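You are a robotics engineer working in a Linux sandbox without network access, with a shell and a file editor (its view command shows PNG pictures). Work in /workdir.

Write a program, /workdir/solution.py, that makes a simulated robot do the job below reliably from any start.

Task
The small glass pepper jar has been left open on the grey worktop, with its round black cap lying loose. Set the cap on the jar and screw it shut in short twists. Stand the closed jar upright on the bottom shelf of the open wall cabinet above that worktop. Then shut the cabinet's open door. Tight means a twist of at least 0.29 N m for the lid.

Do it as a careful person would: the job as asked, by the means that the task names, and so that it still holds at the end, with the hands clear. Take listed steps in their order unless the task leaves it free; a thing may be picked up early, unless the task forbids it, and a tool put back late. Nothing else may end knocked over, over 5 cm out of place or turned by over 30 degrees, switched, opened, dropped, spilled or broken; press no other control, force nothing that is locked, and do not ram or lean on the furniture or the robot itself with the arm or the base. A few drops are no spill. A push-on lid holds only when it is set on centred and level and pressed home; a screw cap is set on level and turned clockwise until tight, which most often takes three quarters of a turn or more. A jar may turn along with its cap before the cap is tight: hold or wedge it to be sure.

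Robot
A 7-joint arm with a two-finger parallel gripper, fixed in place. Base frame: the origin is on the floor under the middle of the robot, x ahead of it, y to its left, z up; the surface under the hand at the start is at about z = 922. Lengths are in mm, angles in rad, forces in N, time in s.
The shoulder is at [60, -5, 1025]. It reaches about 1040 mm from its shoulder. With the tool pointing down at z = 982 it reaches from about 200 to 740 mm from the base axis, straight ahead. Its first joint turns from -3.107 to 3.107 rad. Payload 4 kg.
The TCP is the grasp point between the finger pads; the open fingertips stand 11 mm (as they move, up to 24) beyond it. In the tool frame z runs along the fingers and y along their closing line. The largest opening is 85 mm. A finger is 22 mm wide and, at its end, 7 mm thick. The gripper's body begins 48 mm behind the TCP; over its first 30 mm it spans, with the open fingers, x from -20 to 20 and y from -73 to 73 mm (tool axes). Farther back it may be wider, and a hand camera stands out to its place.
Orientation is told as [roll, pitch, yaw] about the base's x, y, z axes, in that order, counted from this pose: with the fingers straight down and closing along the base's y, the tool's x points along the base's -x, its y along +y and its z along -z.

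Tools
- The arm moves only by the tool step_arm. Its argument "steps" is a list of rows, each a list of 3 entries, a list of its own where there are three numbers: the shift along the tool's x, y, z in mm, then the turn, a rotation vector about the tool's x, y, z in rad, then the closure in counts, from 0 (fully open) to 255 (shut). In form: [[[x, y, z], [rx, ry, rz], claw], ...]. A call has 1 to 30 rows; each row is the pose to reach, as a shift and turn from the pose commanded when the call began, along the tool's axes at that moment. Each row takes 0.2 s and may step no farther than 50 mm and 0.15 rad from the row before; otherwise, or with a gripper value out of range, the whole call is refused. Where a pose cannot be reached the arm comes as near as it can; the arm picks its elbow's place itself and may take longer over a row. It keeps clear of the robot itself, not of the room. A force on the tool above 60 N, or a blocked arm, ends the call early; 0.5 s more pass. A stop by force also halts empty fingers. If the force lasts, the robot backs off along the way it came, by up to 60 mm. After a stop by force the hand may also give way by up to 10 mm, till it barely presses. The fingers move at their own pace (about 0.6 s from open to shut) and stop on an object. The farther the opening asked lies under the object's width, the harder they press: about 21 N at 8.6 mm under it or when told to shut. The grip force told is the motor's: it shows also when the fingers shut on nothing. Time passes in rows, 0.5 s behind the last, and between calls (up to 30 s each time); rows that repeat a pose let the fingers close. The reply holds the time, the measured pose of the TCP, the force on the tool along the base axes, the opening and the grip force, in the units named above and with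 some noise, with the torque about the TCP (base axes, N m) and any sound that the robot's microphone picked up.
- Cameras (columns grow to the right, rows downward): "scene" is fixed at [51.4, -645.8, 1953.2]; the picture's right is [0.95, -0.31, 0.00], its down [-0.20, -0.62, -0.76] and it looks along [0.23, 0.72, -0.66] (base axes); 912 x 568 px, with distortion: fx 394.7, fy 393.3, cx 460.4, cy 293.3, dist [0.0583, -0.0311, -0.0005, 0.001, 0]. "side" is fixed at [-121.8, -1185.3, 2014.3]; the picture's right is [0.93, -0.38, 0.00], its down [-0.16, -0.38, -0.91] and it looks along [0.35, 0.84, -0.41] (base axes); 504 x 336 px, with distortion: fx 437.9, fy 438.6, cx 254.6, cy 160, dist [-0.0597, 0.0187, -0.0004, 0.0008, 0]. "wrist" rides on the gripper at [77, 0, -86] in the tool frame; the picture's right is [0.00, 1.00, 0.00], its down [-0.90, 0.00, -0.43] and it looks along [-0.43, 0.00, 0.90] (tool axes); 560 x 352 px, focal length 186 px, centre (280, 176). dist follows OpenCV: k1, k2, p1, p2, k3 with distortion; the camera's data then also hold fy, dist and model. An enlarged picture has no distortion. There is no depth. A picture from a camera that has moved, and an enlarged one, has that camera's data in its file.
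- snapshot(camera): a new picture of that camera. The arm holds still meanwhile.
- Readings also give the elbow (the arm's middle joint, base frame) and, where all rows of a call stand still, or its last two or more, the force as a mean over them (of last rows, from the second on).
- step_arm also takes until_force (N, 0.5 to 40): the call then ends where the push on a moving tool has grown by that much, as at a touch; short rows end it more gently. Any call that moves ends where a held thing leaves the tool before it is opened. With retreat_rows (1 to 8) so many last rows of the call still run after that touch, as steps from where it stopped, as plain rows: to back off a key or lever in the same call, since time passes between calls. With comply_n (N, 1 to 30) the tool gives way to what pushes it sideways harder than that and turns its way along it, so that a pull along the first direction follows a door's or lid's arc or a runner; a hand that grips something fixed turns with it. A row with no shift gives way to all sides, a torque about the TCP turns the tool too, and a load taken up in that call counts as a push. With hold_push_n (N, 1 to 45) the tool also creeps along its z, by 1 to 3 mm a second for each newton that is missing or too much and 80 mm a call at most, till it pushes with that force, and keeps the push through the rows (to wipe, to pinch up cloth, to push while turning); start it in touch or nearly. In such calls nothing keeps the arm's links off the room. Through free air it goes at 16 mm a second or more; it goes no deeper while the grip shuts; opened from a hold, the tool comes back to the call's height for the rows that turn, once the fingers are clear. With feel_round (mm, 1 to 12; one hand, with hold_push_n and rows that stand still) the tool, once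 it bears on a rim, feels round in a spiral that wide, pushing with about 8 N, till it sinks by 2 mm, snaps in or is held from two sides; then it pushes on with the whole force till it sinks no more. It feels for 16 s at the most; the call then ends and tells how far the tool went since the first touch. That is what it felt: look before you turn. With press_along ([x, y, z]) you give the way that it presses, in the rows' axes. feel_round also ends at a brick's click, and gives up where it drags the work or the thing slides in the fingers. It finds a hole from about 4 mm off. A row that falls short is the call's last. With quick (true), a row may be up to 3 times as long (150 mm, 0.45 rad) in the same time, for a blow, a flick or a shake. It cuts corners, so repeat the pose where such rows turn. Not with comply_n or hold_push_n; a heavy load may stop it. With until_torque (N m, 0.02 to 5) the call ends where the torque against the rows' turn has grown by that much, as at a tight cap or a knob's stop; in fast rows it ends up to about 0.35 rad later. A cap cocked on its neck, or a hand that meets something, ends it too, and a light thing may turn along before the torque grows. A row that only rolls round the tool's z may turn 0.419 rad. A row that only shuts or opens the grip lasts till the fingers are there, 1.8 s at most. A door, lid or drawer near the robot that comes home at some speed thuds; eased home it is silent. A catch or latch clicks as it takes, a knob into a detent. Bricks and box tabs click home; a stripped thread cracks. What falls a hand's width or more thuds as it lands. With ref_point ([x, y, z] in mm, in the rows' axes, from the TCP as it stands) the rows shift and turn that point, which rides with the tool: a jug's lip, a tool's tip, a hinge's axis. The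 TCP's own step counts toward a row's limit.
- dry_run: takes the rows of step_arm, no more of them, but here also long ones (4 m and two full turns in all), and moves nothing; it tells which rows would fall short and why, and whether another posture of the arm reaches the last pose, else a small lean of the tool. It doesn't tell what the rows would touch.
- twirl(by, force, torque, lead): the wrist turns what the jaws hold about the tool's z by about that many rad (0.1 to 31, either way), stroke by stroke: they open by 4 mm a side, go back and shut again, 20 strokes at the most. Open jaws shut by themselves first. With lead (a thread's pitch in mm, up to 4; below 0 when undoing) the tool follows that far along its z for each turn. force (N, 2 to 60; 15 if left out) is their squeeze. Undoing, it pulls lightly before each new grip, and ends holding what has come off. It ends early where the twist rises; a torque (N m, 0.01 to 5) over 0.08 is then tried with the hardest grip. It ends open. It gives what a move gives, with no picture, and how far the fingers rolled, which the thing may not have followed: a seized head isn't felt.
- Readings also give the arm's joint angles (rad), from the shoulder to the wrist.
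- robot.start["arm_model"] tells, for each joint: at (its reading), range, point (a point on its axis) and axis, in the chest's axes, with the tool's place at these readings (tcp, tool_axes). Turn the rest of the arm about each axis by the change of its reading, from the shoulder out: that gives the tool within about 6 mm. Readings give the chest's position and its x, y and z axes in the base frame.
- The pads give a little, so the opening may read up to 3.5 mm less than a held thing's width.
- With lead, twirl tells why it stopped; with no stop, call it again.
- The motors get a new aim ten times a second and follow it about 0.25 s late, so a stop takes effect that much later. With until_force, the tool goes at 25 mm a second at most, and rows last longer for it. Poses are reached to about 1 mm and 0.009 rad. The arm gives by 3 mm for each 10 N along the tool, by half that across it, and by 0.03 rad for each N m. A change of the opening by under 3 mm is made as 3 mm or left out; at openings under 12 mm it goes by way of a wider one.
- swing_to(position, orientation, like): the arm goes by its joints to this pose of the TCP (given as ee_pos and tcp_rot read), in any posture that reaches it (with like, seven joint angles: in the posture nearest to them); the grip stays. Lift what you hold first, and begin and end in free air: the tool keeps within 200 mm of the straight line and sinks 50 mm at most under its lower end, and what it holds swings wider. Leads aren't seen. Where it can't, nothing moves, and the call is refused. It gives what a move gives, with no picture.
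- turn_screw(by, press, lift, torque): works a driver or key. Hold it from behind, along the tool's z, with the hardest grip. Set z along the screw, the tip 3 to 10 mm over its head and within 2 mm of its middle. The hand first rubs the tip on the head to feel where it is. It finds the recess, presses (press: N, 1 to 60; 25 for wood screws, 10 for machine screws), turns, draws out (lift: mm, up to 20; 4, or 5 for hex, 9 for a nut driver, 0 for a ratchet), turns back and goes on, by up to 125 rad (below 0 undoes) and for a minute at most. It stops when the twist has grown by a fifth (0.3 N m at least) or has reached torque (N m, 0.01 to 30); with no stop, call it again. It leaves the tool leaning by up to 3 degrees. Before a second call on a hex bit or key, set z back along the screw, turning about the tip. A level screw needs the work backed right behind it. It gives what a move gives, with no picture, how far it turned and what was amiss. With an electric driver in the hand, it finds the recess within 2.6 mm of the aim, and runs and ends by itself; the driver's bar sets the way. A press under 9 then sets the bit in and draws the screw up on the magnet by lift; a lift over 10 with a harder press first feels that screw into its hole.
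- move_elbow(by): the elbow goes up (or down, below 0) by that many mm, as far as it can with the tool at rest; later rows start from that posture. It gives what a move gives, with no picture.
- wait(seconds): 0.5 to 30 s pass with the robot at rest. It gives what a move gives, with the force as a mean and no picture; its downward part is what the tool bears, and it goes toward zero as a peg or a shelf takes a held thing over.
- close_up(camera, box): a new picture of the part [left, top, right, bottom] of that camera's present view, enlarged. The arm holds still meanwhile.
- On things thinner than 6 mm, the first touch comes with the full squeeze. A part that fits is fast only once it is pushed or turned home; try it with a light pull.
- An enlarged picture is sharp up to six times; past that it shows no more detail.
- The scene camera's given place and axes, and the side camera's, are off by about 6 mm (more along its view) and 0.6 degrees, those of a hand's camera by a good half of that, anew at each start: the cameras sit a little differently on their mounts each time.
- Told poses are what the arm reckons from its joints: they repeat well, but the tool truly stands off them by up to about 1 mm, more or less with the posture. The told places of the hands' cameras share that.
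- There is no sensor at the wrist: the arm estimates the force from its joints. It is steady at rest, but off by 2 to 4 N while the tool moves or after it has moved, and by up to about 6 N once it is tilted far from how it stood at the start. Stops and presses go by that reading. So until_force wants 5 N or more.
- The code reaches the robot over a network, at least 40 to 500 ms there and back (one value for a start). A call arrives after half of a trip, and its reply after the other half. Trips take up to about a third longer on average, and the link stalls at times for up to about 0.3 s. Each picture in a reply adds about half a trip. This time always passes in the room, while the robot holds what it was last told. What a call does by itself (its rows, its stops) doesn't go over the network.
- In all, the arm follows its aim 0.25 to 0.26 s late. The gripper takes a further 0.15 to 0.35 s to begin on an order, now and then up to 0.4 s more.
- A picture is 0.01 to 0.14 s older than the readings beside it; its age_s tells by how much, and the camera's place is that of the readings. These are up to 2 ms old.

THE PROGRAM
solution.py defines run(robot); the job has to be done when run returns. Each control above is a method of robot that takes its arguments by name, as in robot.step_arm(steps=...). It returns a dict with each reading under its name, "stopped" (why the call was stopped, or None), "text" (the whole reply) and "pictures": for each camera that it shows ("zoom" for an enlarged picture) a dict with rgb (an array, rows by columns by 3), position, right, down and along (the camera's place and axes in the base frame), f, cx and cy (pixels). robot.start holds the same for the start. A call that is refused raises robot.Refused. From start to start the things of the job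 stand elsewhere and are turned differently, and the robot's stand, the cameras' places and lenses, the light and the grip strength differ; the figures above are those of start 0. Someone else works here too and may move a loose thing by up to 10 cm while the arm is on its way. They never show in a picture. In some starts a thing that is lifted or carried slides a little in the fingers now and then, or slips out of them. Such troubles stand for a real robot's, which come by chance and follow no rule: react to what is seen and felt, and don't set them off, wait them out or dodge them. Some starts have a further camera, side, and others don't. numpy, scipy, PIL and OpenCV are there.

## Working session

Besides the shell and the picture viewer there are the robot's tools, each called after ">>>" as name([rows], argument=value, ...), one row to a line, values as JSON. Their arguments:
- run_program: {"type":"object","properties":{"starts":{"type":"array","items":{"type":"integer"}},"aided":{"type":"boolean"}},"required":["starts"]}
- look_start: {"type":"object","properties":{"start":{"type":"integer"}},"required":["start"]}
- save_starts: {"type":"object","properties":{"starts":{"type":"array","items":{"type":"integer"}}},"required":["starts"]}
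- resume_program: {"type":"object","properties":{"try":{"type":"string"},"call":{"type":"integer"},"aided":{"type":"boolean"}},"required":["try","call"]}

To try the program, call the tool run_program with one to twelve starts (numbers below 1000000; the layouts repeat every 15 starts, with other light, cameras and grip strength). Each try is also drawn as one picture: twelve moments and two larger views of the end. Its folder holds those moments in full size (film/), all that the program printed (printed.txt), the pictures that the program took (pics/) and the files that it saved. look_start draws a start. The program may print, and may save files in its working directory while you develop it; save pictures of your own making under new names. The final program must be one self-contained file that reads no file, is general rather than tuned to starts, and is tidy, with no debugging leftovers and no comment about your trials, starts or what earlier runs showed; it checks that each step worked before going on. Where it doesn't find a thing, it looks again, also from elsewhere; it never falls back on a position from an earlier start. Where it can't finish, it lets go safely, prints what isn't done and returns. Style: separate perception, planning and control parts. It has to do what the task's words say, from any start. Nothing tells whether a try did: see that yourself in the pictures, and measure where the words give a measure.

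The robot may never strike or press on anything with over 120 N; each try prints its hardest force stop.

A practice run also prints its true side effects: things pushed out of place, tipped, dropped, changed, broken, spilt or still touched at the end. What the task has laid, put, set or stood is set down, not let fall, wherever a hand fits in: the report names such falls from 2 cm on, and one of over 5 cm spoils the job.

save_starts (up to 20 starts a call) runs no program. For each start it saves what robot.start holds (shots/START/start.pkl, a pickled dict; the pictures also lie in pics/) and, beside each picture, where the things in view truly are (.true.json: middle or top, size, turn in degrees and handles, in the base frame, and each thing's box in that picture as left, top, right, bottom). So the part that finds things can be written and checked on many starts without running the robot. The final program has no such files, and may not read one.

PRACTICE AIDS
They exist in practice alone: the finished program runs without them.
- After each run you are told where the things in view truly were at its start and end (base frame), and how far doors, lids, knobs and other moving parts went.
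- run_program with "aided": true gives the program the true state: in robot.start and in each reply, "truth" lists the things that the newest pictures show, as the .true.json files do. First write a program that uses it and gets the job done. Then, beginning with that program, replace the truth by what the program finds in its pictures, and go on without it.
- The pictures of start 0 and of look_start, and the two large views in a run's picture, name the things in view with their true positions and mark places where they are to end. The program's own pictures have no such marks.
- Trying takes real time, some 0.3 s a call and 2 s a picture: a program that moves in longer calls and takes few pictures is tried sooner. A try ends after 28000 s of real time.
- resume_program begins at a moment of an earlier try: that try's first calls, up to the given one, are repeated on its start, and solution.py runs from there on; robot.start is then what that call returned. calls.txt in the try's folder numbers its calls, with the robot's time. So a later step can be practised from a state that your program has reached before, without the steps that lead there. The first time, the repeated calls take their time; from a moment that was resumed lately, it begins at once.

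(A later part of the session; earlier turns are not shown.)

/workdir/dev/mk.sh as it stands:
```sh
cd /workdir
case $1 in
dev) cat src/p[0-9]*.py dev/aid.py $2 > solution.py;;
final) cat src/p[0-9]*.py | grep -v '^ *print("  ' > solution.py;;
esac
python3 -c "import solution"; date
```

```bash
cd /workdir && cat src/p3_control.py && cat src/p4_job.py
```

```text
# ======================================================================================
# Control
# ======================================================================================

OPEN, WIDE_OF_CAP, SHUT = 0, 75, 255
TOUCH = 6.0
STILL = (np.zeros(3), np.zeros(3))


class Hand:
    """The robot's controls, in terms of poses in the base frame."""

    def __init__(self, robot):
        self.robot, self.reading, self.claw = robot, robot.start, OPEN
        self.aim, self.clicks = self.pose, 0

    @property
    def pose(self):
        rot = Rotation.from_euler("xyz", self.reading["tcp_rot"]).as_matrix() @ TOOL_AT_ZERO
        return Pose(np.array(self.reading["ee_pos"], float), rot)

    @property
    def posture(self):
        return np.array(self.reading["joint angles"], float)

    @property
    def width(self):
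        return self.reading["gripper_width"]

    @property
    def force(self):
        return np.array(self.reading["ft_force"], float)

    def step(self, rows, pressing=False, **options):
        """Run rows of (shift, turn) in the tool's axes. Tells whether an asked stop came.

        The aim is the pose commanded. It is near the measured one, unless the tool is pressing.
        """
        steps = [[*np.array(row, float).tolist(), self.claw] for row in rows]
        self.reading = self.robot.step_arm(steps=steps, **options)
        why = self.reading["stopped"]
        self.clicks += "click" in self.reading["text"]
        shift, spin = rows[-1]
        aim = Pose(self.aim.pos + self.aim.rot @ shift, self.aim.rot @ turn(spin))
        if why or (not pressing and np.linalg.norm(self.pose.pos - aim.pos) > 2.5):
            aim = self.pose
        self.aim = aim if pressing else between(aim, self.pose, 0.2)
        if why and "asked" not in why:
            raise Trouble(why)
        return bool(why)

    def through(self, poses, **options):
        here = self.aim
        return self.step([(here.rot.T @ (pose.pos - here.pos), turn_between(here.rot, pose.rot))
                          for pose in poses], **options)

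    def move(self, goal, pace=45.0):
        """Go straight to a pose, starting and ending gently. The pace is in mm a row."""
        here = self.aim
        shift, spin = goal.pos - here.pos, turn_between(here.rot, goal.rot)
        count = int(1.5 * max(np.linalg.norm(shift) / pace, np.linalg.norm(spin) / 0.14)) + 1
        share = np.arange(1, count + 1) / count
        poses = [between(here, goal, k ** 2 * (3 - 2 * k)) for k in share]
        for first in range(0, count, 30):
            self.through(poses[first:first + 30])

    def settle(self, goal):
        """Go to a pose and correct what is left of the error."""
        self.move(goal)
        for _ in range(3):
            if (np.linalg.norm(self.aim.pos - goal.pos) < 0.3
                    and np.linalg.norm(turn_between(self.aim.rot, goal.rot)) < 0.005):
                break
            self.move(goal)

    def feel(self, shift, force=TOUCH, pace=3.0):
        """Go slowly by a shift until something is touched. Tells whether it was."""
        here = self.aim
        pace = max(pace, np.linalg.norm(shift) / 29)
        return self.through(straight_line(here, shifted(here, shift), pace, 1), until_force=force)

    def bear_down(self, push):
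        """Bring the tool, step by step, to stand level and push straight down with this force."""
        for _ in range(20):
            if abs(self.force[2] - push) < 1.5:
                return
            rot = self.pose.rot
            shift = 0.09 * rot.T @ at_height(self.force, 0)
            shift[2] += np.clip(0.3 * (push - self.force[2]), -3, 4.5)
            self.step([(shift, 0.7 * rot.T @ np.cross(rot[:, 2], -UP))], pressing=True)

    def twist(self, angle, rows, **options):
        """Roll the tool about its z, keeping up its push. Tells whether an asked stop came."""
        return self.step([(np.zeros(3), angle * k / rows * UP) for k in range(1, rows + 1)],
                         pressing=True, **options)

    def ease_off(self):
        """Take the push off, and all that the arm has given by, while the tool stays put."""
        self.move(self.pose, 6)

    def set_down(self, depth):
        """Lower what is held, by this much at most, till it bears twice at one height. Let go."""
        lowest, touches = self.pose.pos[2] - depth, [np.inf]
        while len(touches) < 3 or touches[-2] - touches[-1] > 2:
            if not self.feel((lowest - self.pose.pos[2]) * UP, pace=2):
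                raise Trouble("what is held found nothing to stand on")
            touches.append(self.pose.pos[2])
        self.grip(OPEN)

    def grip(self, claw):
        self.claw = claw
        self.step([STILL] * 2)

    def holds(self, radius, leeway=3.0):
        """Whether the fingers are shut on a thing of this radius."""
        def fits():
            return self.claw == SHUT and abs(self.width - (2 * radius - 0.5)) < leeway

        if fits() and self.reading["grip_force"] < 8:
            self.step([STILL])
        return fits()

    def swing(self, posture, pose):
        angles = Rotation.from_matrix(pose.rot @ TOOL_AT_ZERO).as_euler("xyz")
        self.reading = self.robot.swing_to(position=pose.pos.tolist(), orientation=angles.tolist(),
                                           like=posture.tolist())
        self.aim = between(pose, self.pose, 0.3)
        if self.reading["stopped"] or np.linalg.norm(self.pose.pos - pose.pos) > 15:
            raise Trouble(self.reading["stopped"] or "a swing fell short")

    def move_elbow(self, by):
        self.reading = self.robot.move_elbow(by=float(by))
        if self.reading["stopped"]:
            raise Trouble(self.reading["stopped"])


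TIGHT = 0.29
TWISTING_PUSH, TESTING_PUSH = 48.0, 55.5
PALM_Z = WORKTOP_Z + CLOSED_HEIGHT - PALM_DEPTH


class Stage(IntEnum):
    """How far the job has come."""
    OPEN, CAPPED, SCREWED, TIGHTENED, TESTED, AT_SHELF, SHELVED, DONE = range(8)


class Job:
    """The steps of the job. Each raises Trouble if it finds that it did not work."""

    def __init__(self, robot):
        self.hand, self.eyes, self.arm = Hand(robot), Eyes(robot), Kinematics(robot.start)
        self.kitchen = self.planner = None
        self.jar = self.cap = self.lying_yaw = None
        self.stage, self.tight, self.upset = Stage.OPEN, False, False
        self.twists, self.failed_looks, self.way_back = 0, 0, []

    # ---- getting about

    def look(self):
        return self.eyes.look(self.hand.width)

    def radial(self, place):
        return bearing(place - self.arm.shoulder[:2])

    def swing_part(self, goal, halvings=2):
        """One straight swing of the joints. If it is refused: its halves, and at last rows."""
        start = self.hand.posture
        try:
            self.hand.swing(goal, self.arm.pose(goal))
        except self.hand.robot.Refused:
            if halvings:
                self.swing_part((start + goal) / 2, halvings - 1)
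                self.swing_part(goal, halvings - 1)
            else:
                self.hand.move(self.arm.pose(goal))

    def swing(self, goal):
        """Take the empty hand to a posture along a free route, anew if the arm strays from it."""
        for _ in range(5):
            start = self.hand.posture
            for posture in in_parts([start] + self.planner.route(start, goal)):
                self.swing_part(posture)
                if np.abs(self.hand.posture - posture).max() > 0.3:
                    break
            else:
                return
        raise Trouble("the arm does not keep to its route")

    def begin(self, options, things=(), doors=None):
        """Choose one of these lists of poses and go to its first pose."""
        poses, posture = self.planner.choose(options, self.hand.posture, things, doors)
        self.swing(self.planner.raise_elbow(posture[None], poses[0], things)[0][0])
        drop = self.arm.joints(posture)[1, 2] - self.arm.joints(self.hand.posture)[1, 2]
        if drop < -15:
            self.hand.move_elbow(drop)
        print("  begin", posture, self.hand.posture, round(drop))
        return poses

    def varied(self, options):
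        """The options in a new order after each failed look, so as to look from elsewhere."""
        options = list(options)
        first = 2 * self.failed_looks % max(len(options), 1)
        return options[first:] + options[:first]

    def grasp(self, radius):
        self.hand.grip(SHUT)
        self.way_back = []
        if not self.hand.holds(radius):
            raise Trouble("the fingers have missed their hold")

    def carry(self, goal, radius, pace=30):
        """Move what is held, see that it is still there, and note the way back."""
        self.hand.move(goal, pace)
        if not self.hand.holds(radius):
            raise Trouble("what was held has slipped")
        self.way_back.append(goal)

    def withdraw(self):
        """Put back what is still held, let go, and back out to where the arm can swing."""
        hand = self.hand
        if hand.holds((CAP_RADIUS + JAR_RADIUS) / 2, leeway=5.0):
            while self.way_back:
                hand.move(self.way_back.pop(), 25)
            hand.set_down(hand.pose.pos[2] - WORKTOP_Z - 12)
        hand.grip(OPEN)
        for pose in way_out(self.kitchen, hand.pose) if self.kitchen else ():
            hand.move(pose, 25)
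        self.upset = False

    # ---- finding things

    @property
    def jar_shape(self):
        return OPEN_JAR if self.stage == Stage.OPEN else CLOSED_JAR

    def find_kitchen(self):
        """Find the worktop and the cabinet, if need be with the hand's camera turned."""
        hand, first = self.hand, self.hand.pose
        for spin in (0, 0.9, -0.9):
            hand.move(Pose(first.pos, turn(spin * UP) @ first.rot))
            self.kitchen = self.eyes.find_kitchen(self.look(), self.arm.joints(hand.posture))
            if self.kitchen:
                self.planner = Planner(self.arm, self.kitchen)
                return
        raise Trouble("the worktop and the cabinet were not found")

    def survey(self):
        """Find the jar and the loose cap, from one viewpoint after another."""
        jar = cap = None
        for y, dip in SURVEYS:
            poses = self.begin([[survey_pose(self.kitchen, y + aside, dip) for aside in (0, step)]
                                for step in (130, -130)])
            view = self.look()
            self.eyes.refine_kitchen(view)
            if self.stage == Stage.OPEN:
                self.eyes.refine_door(self.arm.joints(self.hand.posture))
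                seen = self.eyes.spot(view, OPEN_JAR)
            else:
                self.hand.move(poses[1])
                seen, self.lying_yaw = self.eyes.spot_closed_jar([view, self.look()])
            jar = jar if seen is None else seen
            if cap is None and self.stage < Stage.SCREWED and self.lying_yaw is None:
                cap = self.eyes.spot(view, CAP, jar=jar)
                if cap is not None:
                    self.stage = Stage.OPEN
                elif seen is not None and self.eyes.cap_on_jar(view, jar):
                    self.stage = Stage.CAPPED
            print("  survey", jar, cap, self.kitchen.origin, self.kitchen.yaw, self.stage)
            if jar is not None and (cap is not None or self.stage != Stage.OPEN):
                self.jar, self.cap = jar, cap
                return
        raise Trouble("the jar was not found" if jar is None else "the cap was not found")

    def follow_jar(self):
        """Look at the jar again for its exact place."""
        before, self.jar = self.jar, self.eyes.locate_jar(self.look(), self.jar_shape, self.jar)
        if np.linalg.norm(self.jar - before) > 25:
            raise Trouble("the jar has moved")

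    # ---- the jar on the worktop

    def take_jar(self, approach):
        """Close in on the standing jar, looking before each move, and grip it by its side."""
        hand = self.hand
        seen = self.eyes.spot(self.look(), self.jar_shape, self.jar)
        if seen is not None and np.linalg.norm(seen - self.jar) > 25:
            raise Trouble("the jar has moved")
        hand.move(approach[1])
        self.follow_jar()
        hand.move(Pose(at_height(self.jar, approach[2].pos[2]), approach[2].rot), 20)
        self.grasp(JAR_RADIUS)

    def leave_jar(self, depth, retreat):
        """Stand the held jar on the worktop and take the hand away."""
        self.hand.set_down(depth)
        self.jar = self.hand.pose.pos[:2]
        for pose in retreat:
            self.hand.move(pose, 25)

    def bring_jar(self):
        """Move the jar, just over the worktop, to where the arm can work on it from above."""
        things = [] if self.cap is None else [(self.cap, CAP_RADIUS, CAP_HEIGHT)]
        spots = work_spots(self.planner, self.jar, self.cap)
        poses = self.begin(self.varied(carry_options(self.planner, self.jar, spots)), things)
        self.take_jar(poses[:3])
        self.carry(shifted(self.hand.pose, 7 * UP), JAR_RADIUS, 5)
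        self.carry(shifted(poses[3], 7 * UP), JAR_RADIUS, 20)
        self.leave_jar(25, poses[4:])

    def stand_jar_up(self):
        """Take the closed jar that has fallen over and stand it up, or first fetch it nearer."""
        jar, yaw = self.jar, self.lying_yaw
        spots = work_spots(self.planner, jar, None)
        poses = self.begin(lying_options(self.planner, jar, yaw, spots[0]))
        self.jar, self.lying_yaw = self.eyes.locate_lying_jar(self.look(), jar)
        if np.linalg.norm(self.jar - jar) > 25 or np.cos(self.lying_yaw - yaw) < 0.97:
            return
        grip = shifted(poses[1], at_height(self.jar - jar, 0))
        self.hand.move(shifted(grip, 50 * UP))
        self.hand.move(grip, 15)
        self.grasp(JAR_RADIUS)
        self.carry(poses[2], JAR_RADIUS)
        lean = -np.arcsin(grip.rot[2, 0])
        if lean > 0:
            poses = self.begin(standing_options(self.planner, spots, lean))
            self.way_back = []
            self.carry(poses[1], JAR_RADIUS)
        self.leave_jar(45, poses[3:])
        self.jar = self.lying_yaw = None

    # ---- the cap

    def take_cap(self):
        """Look at the cap from several sides on the way down to it, and grip it."""
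        hand = self.hand
        top, grip = WORKTOP_Z + CAP_HEIGHT, WORKTOP_Z + CAP_IN_HAND[2]
        options = [[top_down(self.cap, z, self.radial(self.cap) + aside)
                    for z in (top + HOVER + 30, grip)] for aside in (0, 0.7, -0.7, 1.4, -1.4)]
        poses = self.begin(self.varied(options), [(self.jar, JAR_RADIUS, JAR_HEIGHT)])
        azimuth, views = bearing(poses[0].rot[:, 0]), []
        calibration = [] if self.eyes.calibrated else [(HOVER, 1.5), (HOVER, -1.5)]
        for height, aside in [(HOVER + 30, 0), *calibration, (45, 0)]:
            hand.move(top_down(self.cap, top + height, azimuth + aside))
            before = self.cap
            self.cap = self.eyes.locate_cap(self.look(), before, self.jar, views)
            if np.linalg.norm(self.cap - before) > 20:
                raise Trouble("the cap has moved")
        hand.claw = WIDE_OF_CAP
        hand.settle(top_down(self.cap, grip, azimuth))
        self.grasp(CAP_RADIUS)

    def set_cap_on(self):
        """Carry the cap over the neck, see how it has slid in the fingers, and hook it on."""
        hand = self.hand
        as_taken = self.eyes.cap_in_hand(self.look(), hand.pose)
        self.carry(Pose(at_height(self.cap, RIM_Z + 65), hand.pose.rot), CAP_RADIUS)
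        for _ in range(4):
            azimuth = self.radial(self.jar) + 0.5
            over = top_down(self.jar - 10 * heading(azimuth)[:2], RIM_Z + HOVER, azimuth)
            self.carry(over, CAP_RADIUS)
            view = self.look()
            slide = (self.eyes.cap_in_hand(view, hand.pose) - as_taken) * [1, 0, 1]
            mouth = CAP_IN_HAND + slide * (np.linalg.norm(slide) > 2.5)
            before, self.jar = self.jar, self.eyes.locate_jar(view, OPEN_JAR, self.jar)
            if np.linalg.norm(self.jar - before) > 15:
                if working_room(self.planner, self.jar[None], self.cap)[0] < -15:
                    raise Trouble("the jar has moved")
                continue
            poses = hooking_poses(self.jar, azimuth, mouth)
            hand.settle(poses[0])
            touched = hand.through(poses[1:], until_force=10) or hand.feel(-20 * UP, pace=2)
            print("  hook", touched, hand.pose.pos[2], mouth)
            if touched and hand.holds(CAP_RADIUS) and hand.pose.pos[2] - mouth[2] < RIM_Z - 7:
                self.stage, self.cap, self.way_back = Stage.CAPPED, None, []
                return
            hand.move(shifted(hand.pose, 25 * UP), 10)
        raise Trouble("the cap does not sit on the neck")

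    def spin_cap_down(self):
        """Short twists with the fingers, with a light push, till the jar turns along."""
        hand = self.hand
        if hand.claw != SHUT:
            azimuth = self.radial(self.jar) + 0.55
            self.begin([[top_down(self.jar, z, azimuth) for z in (RIM_Z + HOVER, RIM_Z)]])
            self.follow_jar()
        azimuth = self.radial(self.jar) + 0.55
        for _ in range(5):
            if hand.claw != SHUT:
                hand.claw = WIDE_OF_CAP
                hand.settle(top_down(self.jar, WORKTOP_Z + CLOSED_HEIGHT + 7, azimuth))
                self.grasp(CAP_RADIUS)
            twist = [(np.zeros(3), [0, 0, 0.14 * k]) for k in range(1, 9)]
            hand.step([STILL] * 2 + twist, hold_push_n=10)
            hand.grip(WIDE_OF_CAP)
        hand.claw, self.stage = OPEN, Stage.SCREWED
        hand.move(top_down(self.jar, RIM_Z + HOVER, azimuth))

    def press_palm(self, push):
        """Lay the palm on the cap and press the jar to the worktop, so that it is held there."""
        hand, azimuth = self.hand, self.radial(self.jar) + 0.5
        self.begin([[top_down(self.jar, z, azimuth) for z in (RIM_Z + HOVER, PALM_Z)]])
        self.follow_jar()
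        hand.move(top_down(self.jar, PALM_Z + 25, azimuth), 25)
        hand.settle(top_down(self.jar, PALM_Z + 7, azimuth))
        touched = hand.feel(-14 * UP)
        if touched:
            hand.bear_down(push)
        print("  palm at", hand.pose.pos[2], hand.force)
        if not touched or abs(hand.pose.pos[2] - PALM_Z) > 6:
            self.lift_palm()
            self.stage = Stage.CAPPED
            raise Trouble("the cap is not down on the jar")

    def lift_palm(self):
        hand = self.hand
        hand.ease_off()
        hand.move(Pose(at_height(hand.pose.pos, RIM_Z + HOVER), hand.pose.rot), 30)

    def tighten_cap(self):
        """A short, brisk twist with the palm. Such twists take the cap farther than slow ones."""
        self.press_palm(TWISTING_PUSH)
        self.twists += 1
        self.hand.twist(1.2, rows=3)
        print("  twisted", self.hand.force)
        self.lift_palm()
        if self.twists >= 4:
            self.stage = Stage.TIGHTENED

    def test_cap(self):
        """Twist slowly to feel whether the cap bears the asked twist. If not, tighten it more."""
        self.press_palm(TESTING_PUSH)
        self.tight = self.hand.twist(0.45, rows=30, until_torque=TIGHT + 0.02)
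        print("  tested", self.tight, self.hand.force)
        self.lift_palm()
        self.stage = Stage.TESTED if self.tight or self.twists >= 8 else Stage.SCREWED

    # ---- the cabinet

    def shelve_jar(self):
        hand = self.hand
        poses = self.begin(self.varied(shelving_options(self.planner, self.jar)))
        self.take_jar(poses[:3])
        lifted, before, over, _ = poses[3:]
        self.carry(lifted, JAR_RADIUS)
        self.carry(before, JAR_RADIUS)
        print("  at shelf", self.look() is None)
        self.stage = Stage.AT_SHELF
        self.carry(over, JAR_RADIUS)
        hand.set_down(45)
        hand.move(shifted(hand.pose, -90 * heading(self.kitchen.yaw)), 25)
        if self.eyes.jar_on_shelf(self.look()):
            self.stage = Stage.SHELVED
        self.withdraw()

    def look_on_shelf(self):
        """See whether the jar stands on the shelf. If not, it is sought on the worktop again."""
        for dip in (0.2, 0.03):
            self.begin([shelf_poses(self.kitchen, dip)[:1]])
            if self.eyes.jar_on_shelf(self.look()):
                self.stage = Stage.SHELVED
                return
        self.stage = Stage.TESTED
        raise Trouble("the jar does not stand on the shelf")

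    def shut_door(self):
        """Push the door round with the shut fingers, and press it home till its catch clicks."""
        hand, kitchen = self.hand, self.kitchen
        self.planner.worktop_empty = True
        self.eyes.refine_door(self.arm.joints(hand.posture))
        angles = list(np.linspace(kitchen.door, 0, 10))
        ways = [(reach, inside) for inside in (True, False) for reach in (390, 340, 290)]
        options = [door_path(kitchen, angles, *way) for way in ways]
        hand.grip(SHUT)
        poses = self.begin(options, doors=angles[:1] * 3 + angles)
        reach = next(way[0] for way, option in zip(ways, options) if option is poses)
        clicks = hand.clicks
        for pose in poses[1:3]:
            hand.move(pose, 30)
        hand.move(door_pose(kitchen, angles[0], 20, reach), 15)
        for part in np.split(np.linspace(kitchen.door, 0.06, 72), 3):
            hand.through([door_pose(kitchen, angle, 0, reach) for angle in part])
            kitchen.door = part[-1]
        for force in (10, 20, 40):
            touched = hand.feel(45 * heading(kitchen.yaw), force, 2)
            ajar = (poses[-1].pos - hand.pose.pos) @ heading(kitchen.yaw)
            print("  door", touched, ajar, hand.clicks)
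            if touched and hand.clicks > clicks:
                break
        hand.move(door_pose(kitchen, 0, 90, reach))
        seen_shut = self.eyes.door_is_shut(self.look())
        if not touched or not (hand.clicks > clicks or (seen_shut and ajar < 10)):
            raise Trouble("the door is not shut")
        self.stage = Stage.DONE

    # ---- the order of things

    def next_step(self):
        """Do what comes next, going by what is done so far."""
        if self.upset:
            self.withdraw()
        elif self.kitchen is None:
            self.find_kitchen()
        elif self.stage == Stage.SHELVED:
            self.shut_door()
        elif self.stage == Stage.AT_SHELF:
            self.look_on_shelf()
        elif self.jar is None:
            self.survey()
        elif self.lying_yaw is not None:
            self.stand_jar_up()
        elif working_room(self.planner, self.jar[None], self.cap)[0] < -15 * (self.cap is None):
            self.bring_jar()
        elif self.stage == Stage.TESTED:
            self.shelve_jar()
        elif self.stage == Stage.TIGHTENED:
            self.test_cap()
        elif self.stage == Stage.SCREWED:
            self.tighten_cap()
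        elif self.stage == Stage.CAPPED:
            self.spin_cap_down()
        else:
            self.take_cap()
            self.set_cap_on()

    def undone(self):
        """What is left of the job, in words."""
        parts = [(self.stage >= Stage.CAPPED, "the cap is not on the jar"),
                 (self.tight, f"the cap has not been felt to bear {TIGHT} N m"),
                 (self.stage >= Stage.SHELVED, "the jar is not on the shelf"),
                 (self.stage == Stage.DONE, "the door is not shut")]
        return [words for done, words in parts if not done]


def run(robot):
    job, troubles = Job(robot), 0
    for _ in range(80):
        if job.stage == Stage.DONE or (troubles >= 10 and not job.upset) or troubles >= 14:
            break
        try:
            job.next_step()
        except (Trouble, robot.Refused) as trouble:
            print("Trouble:", trouble)
            job.upset, job.jar, troubles = True, None, troubles + 1
            job.failed_looks += isinstance(trouble, Unseen)
    undone = job.undone()
    print("Not done: " + "; ".join(undone) + "." if undone else "The job is done.")
```

```bash
cd /workdir && cat src/p0_common.py && cat dev/aid.py && ls runs/057_start511 && sed -n 190,215p runs/057_start511/calls.txt && cat runs/057_start511/printed.txt
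```

```text
"""Cap the pepper jar, stand it in the wall cabinet and shut the cabinet's door.

The file has four parts: geometry, perception, planning and control. Lengths are in mm, angles
in rad. The furniture is described in a kitchen frame (origin under the hinge of the open door,
x into the cabinet, y to the left); where that frame lies, and where the jar and the cap are,
is found in the pictures.
"""
from collections import namedtuple
from enum import IntEnum
from functools import cached_property

import cv2
import numpy as np
from scipy import ndimage, optimize
from scipy.sparse import csr_matrix
from scipy.sparse.csgraph import dijkstra
from scipy.spatial.distance import cdist
from scipy.spatial.transform import Rotation

# ======================================================================================
# Geometry
# ======================================================================================

WORKTOP_Z = 922.0
WORKTOP_FRONT, WORKTOP_BACK, WORKTOP_LEFT, WORKTOP_RIGHT = -345.0, 290.0, 8.0, -1175.0
CABINET_Z, SHELF_Z = 1368.0, 1382.0
SHELF_PLACE = np.array([100.0, -290.0, SHELF_Z])
DOOR_WIDTH, DOOR_THICKNESS, DOOR_TOP = 554.0, 18.0, 2128.0

JAR_RADIUS, JAR_HEIGHT = 21.5, 100.0
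CAP_RADIUS, CAP_HEIGHT = 19.5, 18.0
CLOSED_HEIGHT = 104.0
PALM_DEPTH = 49.0
CAP_IN_HAND = np.array([0.0, 0.0, 24.0])

UP = np.array([0.0, 0.0, 1.0])
TOOL_AT_ZERO = np.diag([-1.0, 1.0, -1.0])

Pose = namedtuple("Pose", "pos rot")


class Trouble(Exception):
    """A step did not work."""


class Unseen(Trouble):
    """A thing was not made out from where the camera stood."""


def turn(vector):
    return Rotation.from_rotvec(vector).as_matrix()


def turn_between(rot_a, rot_b):
    """Rotation vector from one orientation to another, in the axes of the first."""
    return Rotation.from_matrix(rot_a.T @ rot_b).as_rotvec()


def heading(angle):
    return np.array([np.cos(angle), np.sin(angle), 0.0])


def bearing(vector):
    return float(np.arctan2(vector[1], vector[0]))


def at_height(place, z):
    return np.array([place[0], place[1], z], float)


def tool_rot(azimuth, dip):
    """Fingers toward the azimuth and dipped below level, closing sideways, camera on top."""
    ahead = heading(azimuth)
    z = np.cos(dip) * ahead - np.sin(dip) * UP
    x = np.sin(dip) * ahead + np.cos(dip) * UP
    return np.column_stack([x, np.cross(z, x), z])


def top_down(place, z, azimuth):
    return Pose(at_height(place, z), tool_rot(azimuth, np.pi / 2))


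def shifted(pose, shift):
    return Pose(pose.pos + shift, pose.rot)


def between(start, goal, share):
    return Pose(start.pos + share * (goal.pos - start.pos),
                start.rot @ turn(share * turn_between(start.rot, goal.rot)))


def straight_line(start, goal, step, angle_step):
    """Evenly spaced poses after the start, up to the goal."""
    shift, spin = goal.pos - start.pos, turn_between(start.rot, goal.rot)
    count = int(max(np.linalg.norm(shift) / step, np.linalg.norm(spin) / angle_step)) + 1
    return [between(start, goal, k / count) for k in range(1, count + 1)]


class Kitchen:
    """Where the kitchen frame lies in the base frame, and how far the door stands open."""

    def __init__(self, x, y, yaw, door=np.pi / 2):
        self.door = door
        self.place(x, y, yaw)

    def place(self, x, y, yaw):
        self.origin, self.yaw, self.rot = np.array([x, y, 0.0]), yaw, turn(yaw * UP)

    def to_base(self, points):
        return np.asarray(points, float) @ self.rot.T + self.origin

    def from_base(self, points):
        return (np.asarray(points, float) - self.origin) @ self.rot


def door_points(angle, points):
    """Kitchen coordinates of points given as (from the hinge, out of the outer face, z)."""
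    along = [-np.sin(angle), -np.cos(angle), 0.0]
    out = [-np.cos(angle), np.sin(angle), 0.0]
    return np.asarray(points, float) @ np.array([along, out, UP])




# ---------------- development only
import json, traceback
np.set_printoptions(suppress=True,precision=2,linewidth=200)
class Spy:
    def __init__(s,robot):
        s._r=robot; s.start=robot.start; s.Refused=robot.Refused; s.n=0; s.truth={}; s.log=open('log.txt','w'); _LOG[:]=[s.log]; s.keep(robot.start)
    def keep(s,r):
        for t in r.get('truth',[]) or []: s.truth[t['name']]=t
    def __getattr__(s,name):
        def call(**k):
            import inspect
            who='/'.join([f.function for f in inspect.stack()[1:6] if f.function not in('step','through','run','<listcomp>','<module>')][:3][::-1])
            s.n+=1
            try: r=getattr(s._r,name)(**k)
            except s.Refused as e:
                print(s.n,who,name,'REFUSED',e,'want',np.array(k.get('like',[])),file=s.log,flush=True); raise
            s.keep(r)
            if 'ee_pos' in r:
                extra=[x for x in r['text'].split('\n') if x.split(':')[0] not in ('clock','ee_pos','tcp_rot','ft_force','moment','gripper_width','grip_force','joint angles','elbow',"joints allow a turn about the tool's z of",'chest position','chest axes')]
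                print(s.n,who,'t',r['clock'],'p',r['ee_pos'],'F',r['ft_force'],'M',r['moment'],'w',r['gripper_width'],r['grip_force'],'q',np.array(r['joint angles']),('want %s'%np.array(k['like'])) if 'like' in k else '',' '.join(extra)[:110],file=s.log,flush=True)
            else:
                T={t['name']:t for t in r.get('truth',[]) or []}
                print(s.n,who,name,k.get('camera'),*[(n,T[n]['centre'],T[n]['yaw'],T[n]['tilt']) for n in ('spice jar','lid') if n in T],T.get('near wall cabinet left door',{}).get('now',''),file=s.log,flush=True)
            return r
        return call
_print=print
def print(*a,**k):
    if 'file' in k or not str(a[0]).startswith('  '): _print(*a,**k)
    if 'file' not in k and _LOG: _print('#',*a,file=_LOG[0],flush=True)
_LOG=[]
_run=run
def run(robot):
    try: _run(Spy(robot))
    except Exception: print(traceback.format_exc()[-700:])
calls.txt
film
film.png
pics
printed.txt
solution.py
190 323.4 s step_arm
191 323.6 s snapshot
192 324.0 s snapshot
193 326.3 s step_arm
194 331.9 s swing_to
195 334.6 s swing_to
196 337.0 s swing_to
197 339.6 s swing_to
198 341.9 s swing_to
199 345.8 s swing_to
200 347.3 s swing_to
201 351.9 s move_elbow
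202 359.4 s step_arm
203 361.4 s step_arm
204 363.0 s step_arm
205 363.2 s snapshot
206 363.6 s snapshot
207 365.9 s step_arm
208 370.0 s swing_to
209 371.8 s swing_to
210 374.0 s move_elbow
211 379.5 s step_arm
212 382.3 s step_arm
213 383.8 s step_arm
214 389.4 s step_arm
215 395.0 s step_arm
Trouble: stopped in row 15: the arm was blocked (upper arm on something outside); the commanded pose is now the measured one
The job is done.
```

```bash
cd /workdir && bash dev/mk.sh dev && grep -n -A14 "shut_door" runs/053_start406/log.txt | cut -c1-260 | head -40; echo; grep -n "shut_door\|# *begin" runs/043_start301/log.txt | tail -22 | cut -c1-260
```

```text
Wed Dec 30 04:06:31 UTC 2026
249:194 shut_door/refine_door/look_from_afar snapshot scene ('spice jar', [883.0, -103.0, 1432.0], -130.0, 0) ('lid', [883.0, -103.0, 1477.0], 124.0, 0) 90.0
250:195 shut_door/refine_door/look_from_afar snapshot side ('spice jar', [883.0, -103.0, 1432.0], -130.0, 0) ('lid', [883.0, -103.0, 1477.0], 124.0, 0) 90.0
251-#   door 90.0
252:196 next_step/shut_door/grip t 287.6 p [689.6, -104.4, 1454.8] F [-2.3, -0.4, 0.6] M [0.1, 0.1, 0.21] w 0.0 27.4 q [ 1.62 -0.27  1.58  1.34  0.2   0.37  0.07]  mean force: [-2.52, -0.41, 0.63]
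253-197 swing/swing_part/swing t 291.9 p [654.5, -266.5, 1477.8] F [-3.4, -0.5, -0.1] M [0.04, 0.04, 0.13] w 0.0 27.3 q [ 0.76  0.13  1.27  1.51 -0.46 -0.08  0.59] want [ 0.77  0.13  1.28  1.51 -0.48 -0.09  0.61] 
254-198 swing/swing_part/swing swing_to REFUSED it found no way there; nothing moved want [ 0.19  0.33  0.55  1.55 -1.06 -0.99  1.51]
255-199 swing_part/swing_part/swing t 294.1 p [652.5, -285.0, 1506.2] F [-2.5, -1.0, 0.5] M [-0.04, 0.2, 0.35] w 0.0 27.3 q [ 0.47  0.23  0.91  1.53 -0.76 -0.54  1.04] want [ 0.48  0.23  0.91  1.53 -0.76 -0.54  1.05] 
256-200 swing_part/swing_part/swing t 296.2 p [598.9, -349.0, 1455.5] F [-1.9, -1.1, 0.8] M [-0.13, 0.09, 0.36] w 0.0 27.5 q [ 0.19  0.33  0.55  1.55 -1.06 -0.99  1.5 ] want [ 0.19  0.33  0.55  1.55 -1.06 -0.99  1.51] 
257-201 swing/swing_part/swing swing_to REFUSED it found no way there; nothing moved want [ 0.21  0.98  0.6   1.45 -0.86 -1.63  1.74]
258-202 swing_part/swing_part/swing swing_to REFUSED it found no way there; nothing moved want [ 0.2   0.65  0.58  1.5  -0.96 -1.31  1.62]
259-203 swing_part/swing_part/swing t 297.6 p [631.2, -329.9, 1429.2] F [-1.1, -2.3, -1.9] M [-0.46, 0.24, 0.35] w 0.0 27.1 q [ 0.21  0.5   0.59  1.53 -1.02 -1.14  1.56] want [ 0.2   0.49  0.56  1.53 -1.01 -1.15  1.56] 
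260-204 swing_part/swing_part/swing t 298.9 p [662.8, -299.8, 1398.8] F [-1.0, -1.4, 0.9] M [0.02, 0.26, 0.16] w 0.0 27.4 q [ 0.21  0.66  0.6   1.5  -0.96 -1.3   1.61] want [ 0.2   0.65  0.58  1.5  -0.96 -1.31  1.62] 
261-205 swing_part/swing_part/swing swing_to REFUSED it found no way there; nothing moved want [ 0.21  0.98  0.6   1.45 -0.86 -1.63  1.74]
262-206 swing_part/swing_part/swing t 300.2 p [693.5, -259.4, 1360.4] F [-2.2, -1.7, -1.3] M [-0.39, 0.33, 0.39] w 0.0 27.3 q [ 0.22  0.83  0.62  1.47 -0.93 -1.46  1.67] want [ 0.21  0.82  0.6   1.48 -0.91 -1.46  1.67] 
263-207 swing_part/swing_part/swing t 301.4 p [719.4, -214.5, 1310.1] F [-1.7, -2.2, -0.4] M [-0.28, 0.25, 0.42] w 0.0 27.5 q [ 0.22  0.98  0.62  1.45 -0.87 -1.61  1.73] want [ 0.21  0.98  0.6   1.45 -0.86 -1.63  1.74] 
264:208 shut_door/begin/move_elbow t 303.5 p [719.7, -213.8, 1309.7] F [-3.2, 0.4, -1.6] M [-0.18, 0.49, 0.1] w 0.0 27.8 q [ 0.47  1.26  1.27  1.46 -1.26 -1.19  1.5 ]  
265-#   begin [ 0.48  1.29  1.3   1.46 -1.29 -1.16  1.49] [ 0.47  1.26  1.27  1.46 -1.26 -1.19  1.5 ] -118
266:209 next_step/shut_door/move t 309.1 p [569.9, 248.7, 1319.5] F [-3.2, 0.9, -0.5] M [-0.04, 0.56, -0.17] w 0.0 27.6 q [ 1.44  1.12  1.28  1.94 -1.11 -1.35  1.25]  
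267:210 next_step/shut_door/move t 311.8 p [387.3, 247.3, 1377.0] F [0.9, 1.1, -2.6] M [0.09, 0.24, 0.04] w 0.0 27.3 q [ 1.45  1.32  1.49  1.9  -1.47 -1.72  1.12]  
268:211 next_step/shut_door/move t 312.9 p [388.3, 217.9, 1377.0] F [-1.6, -0.4, -1.5] M [-0.05, 0.53, -0.19] w 0.0 27.4 q [ 1.41  1.31  1.5   1.96 -1.47 -1.73  1.02]  
269:212 next_step/shut_door t 318.3 p [426.2, 15.3, 1379.9] F [-2.3, -0.8, -2.5] M [-0.32, 0.45, 0.08] w 0.0 27.0 q [ 1.11  1.18  1.47  2.16 -1.39 -1.61  0.06]  
270:213 next_step/shut_door t 323.7 p [543.8, -147.0, 1382.9] F [-2.5, 0.0, -1.6] M [-0.21, 0.46, 0.07] w 0.0 27.8 q [ 0.67  1.07  1.39  2.04 -1.01 -1.54 -0.67]  
271:214 next_step/shut_door t 329.3 p [732.0, -262.9, 1385.9] F [-3.4, 1.5, -1.2] M [0.07, 0.5, -0.07] w 0.0 27.3 q [ 0.18  1.12  1.25  1.44 -0.65 -1.41 -1.1 ]  heard: click
272:215 next_step/shut_door/feel t 332.7 p [752.3, -262.1, 1385.7] F [-2.0, 0.6, -2.4] M [-0.15, 0.16, 0.21] w 0.0 27.7 q [ 0.16  1.14  1.23  1.36 -0.67 -1.37 -1.05]  stopped in row 14: the force on the tool changed by as much as was asked; the commanded pose 
273-#   door True 6.30491277964594 1
274:216 next_step/shut_door/move t 333.9 p [668.6, -272.9, 1387.0] F [-2.8, 0.5, -0.6] M [-0.04, 0.41, -0.14] w 0.0 27.4 q [ 0.18  1.06  1.28  1.66 -0.54 -1.57 -1.3 ]  
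275:217 shut_door/look/look snapshot wrist ('spice jar', [883.0, -103.0, 1432.0], -130.0, 0) ('lid', [883.0, -103.0, 1477.0], 124.0, 0) -0.0
276-#   handle 0.8081143591970659
277-# The job is done.

168:137 shut_door/refine_door/look_from_afar snapshot scene ('spice jar', [879.0, -92.0, 1432.0], 98.0, 0) ('lid', [879.0, -92.0, 1477.0], -11.0, 0) 90.0
169:138 shut_door/refine_door/look_from_afar snapshot side ('spice jar', [879.0, -92.0, 1432.0], 98.0, 0) ('lid', [879.0, -92.0, 1477.0], -11.0, 0) 90.0
171:139 next_step/shut_door/grip t 252.4 p [685.1, -91.8, 1454.2] F [-1.3, 3.3, 1.1] M [-0.29, -0.41, -0.44] w 0.0 32.8 q [-1.11  0.13 -0.97  1.31 -0.36  0.38  0.46]  mean force: [-1.32, 3.23, 1.0]
178:146 shut_door/begin/move_elbow t 270.2 p [566.7, 260.6, 1319.8] F [-5.1, 1.3, 0.1] M [0.01, 0.14, 0.13] w 0.0 32.6 q [ 1.46  1.11  1.26  1.92 -1.12 -1.36  1.3 ]  
179:147 next_step/shut_door/move t 272.8 p [385.0, 260.1, 1376.8] F [-1.3, 2.0, -1.3] M [0.31, -0.02, -0.01] w 0.0 32.6 q [ 1.47  1.32  1.49  1.88 -1.46 -1.74  1.16]  
180:148 next_step/shut_door/move t 274.0 p [385.3, 230.1, 1377.2] F [-3.0, 1.7, -1.5] M [0.06, 0.06, 0.18] w 0.0 33.1 q [ 1.43  1.31  1.49  1.95 -1.46 -1.74  1.06]  
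181:149 next_step/shut_door t 279.4 p [422.4, 27.7, 1379.0] F [-3.3, 2.8, -0.9] M [0.08, 0.17, 0.16] w 0.0 33.3 q [ 1.15  1.17  1.46  2.16 -1.41 -1.62  0.11]  
182:150 next_step/shut_door t 284.8 p [539.2, -134.5, 1382.1] F [-3.7, 2.8, 0.2] M [0.32, 0.02, -0.01] w 0.0 32.7 q [ 0.7   1.07  1.38  2.05 -1.02 -1.55 -0.65]  
183:151 next_step/shut_door t 290.1 p [726.2, -250.9, 1384.5] F [-3.4, 1.7, 0.9] M [0.07, 0.07, -0.07] w 0.0 32.8 q [ 0.21  1.11  1.25  1.48 -0.65 -1.42 -1.09]  
184:152 next_step/shut_door/feel t 294.3 p [753.1, -251.9, 1384.1] F [-3.0, 2.5, 0.1] M [0.08, -0.28, 0.05] w 0.0 33.3 q [ 0.18  1.14  1.22  1.37 -0.68 -1.37 -1.02]  heard: click stopped in row 18: the force on the tool changed by as much as was asked; the com
186:153 next_step/shut_door/move t 295.7 p [663.5, -260.3, 1387.5] F [-0.8, 1.7, 0.3] M [0.13, -0.48, 0.02] w 0.0 33.0 q [ 0.21  1.04  1.28  1.7  -0.53 -1.58 -1.29]  
187:154 shut_door/look/look snapshot wrist ('spice jar', [879.0, -92.0, 1432.0], 98.0, 0) ('lid', [879.0, -92.0, 1477.0], -11.0, 0) -0.0
```

>>> run_program(starts=[511,526], aided=true)

```text
start 511: the program ran to its end; ended at 390 s after 218 calls; force stops 0; side effects: none; picture: runs/058_start511/film.png
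truly, at the start (base frame, mm): spice jar middle [709.0, -438.0, 972.0], turned -138.0 degrees; near wall cabinet bottom shelf top [948.0, -358.0, 1382.0], turned -90.0 degrees; near wall cabinet left door middle [498.0, 187.0, 1748.0], turned to 90.0 degrees (shut 0.0, open 100.0); lid middle [600.0, -150.0, 931.0], turned 0.0 degrees; range oven dial middle [400.0, 293.0, 852.0], turned to 0.0 degrees (shut 0.0, open 260.0); near base cabinet drawer middle [662.0, -98.0, 772.0], slid to 0.0 (shut 0.0, open 360.0)
truly, at the end (base frame, mm): spice jar middle [880.0, -98.0, 1432.0], turned -106.0 degrees; near wall cabinet left door middle [784.0, -81.0, 1748.0], turned to -0.0 degrees (shut 0.0, open 100.0); lid middle [880.0, -98.0, 1477.0], turned 139.0 degrees
truly, parts that move: near wall cabinet left door turns from 0 (shut) to 100 (open) degrees: 90 at the start, 0 to 90 on the way, -0 at the end; range oven dial turns from 0 (shut) to 260 (open) degrees: 0 at the start, 0 to 0 on the way, 0 at the end; near base cabinet drawer slides from 0 (shut) to 360 (open) mm: 0 at the start, 0 to 0 on the way, 0 at the end; impact driver chuck turns from 0 (shut) to 360 (open) degrees: 0 at the start, 0 to 0 on the way, 0 at the end; impact driver trigger slides from 0 (shut) to 7 (open) mm: -0 at the start, -0 to -0 on the way, -0 at the end; screw organiser lid turns from 0 (shut) to 100 (open) degrees: -0 at the start, -0 to -0 on the way, -0 at the end
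The job is done.

start 526: the program ran to its end; ended at 348 s after 218 calls; force stops 0; side effects: none; picture: runs/058_start526/film.png
truly, at the start (base frame, mm): spice jar middle [709.0, -438.0, 972.0], turned -138.0 degrees; near wall cabinet bottom shelf top [948.0, -358.0, 1382.0], turned -90.0 degrees; near wall cabinet left door middle [498.0, 187.0, 1748.0], turned to 90.0 degrees (shut 0.0, open 100.0); lid middle [600.0, -150.0, 931.0], turned 0.0 degrees; range oven dial middle [400.0, 293.0, 852.0], turned to 0.0 degrees (shut 0.0, open 260.0); near base cabinet drawer middle [662.0, -98.0, 772.0], slid to 0.0 (shut 0.0, open 360.0)
truly, at the end (base frame, mm): spice jar middle [877.0, -87.0, 1432.0], turned -110.0 degrees; near wall cabinet left door middle [784.0, -81.0, 1748.0], turned to -0.0 degrees (shut 0.0, open 100.0); lid middle [877.0, -87.0, 1477.0], turned 135.0 degrees
truly, parts that move: near wall cabinet left door turns from 0 (shut) to 100 (open) degrees: 90 at the start, -0 to 90 on the way, -0 at the end; range oven dial turns from 0 (shut) to 260 (open) degrees: 0 at the start, 0 to 0 on the way, 0 at the end; near base cabinet drawer slides from 0 (shut) to 360 (open) mm: 0 at the start, 0 to 0 on the way, 0 at the end; impact driver chuck turns from 0 (shut) to 360 (open) degrees: 0 at the start, 0 to 0 on the way, 0 at the end; impact driver trigger slides from 0 (shut) to 7 (open) mm: -0 at the start, -0 to -0 on the way, -0 at the end; screw organiser lid turns from 0 (shut) to 100 (open) degrees: -0 at the start, -0 to -0 on the way, -0 at the end
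The job is done.
```

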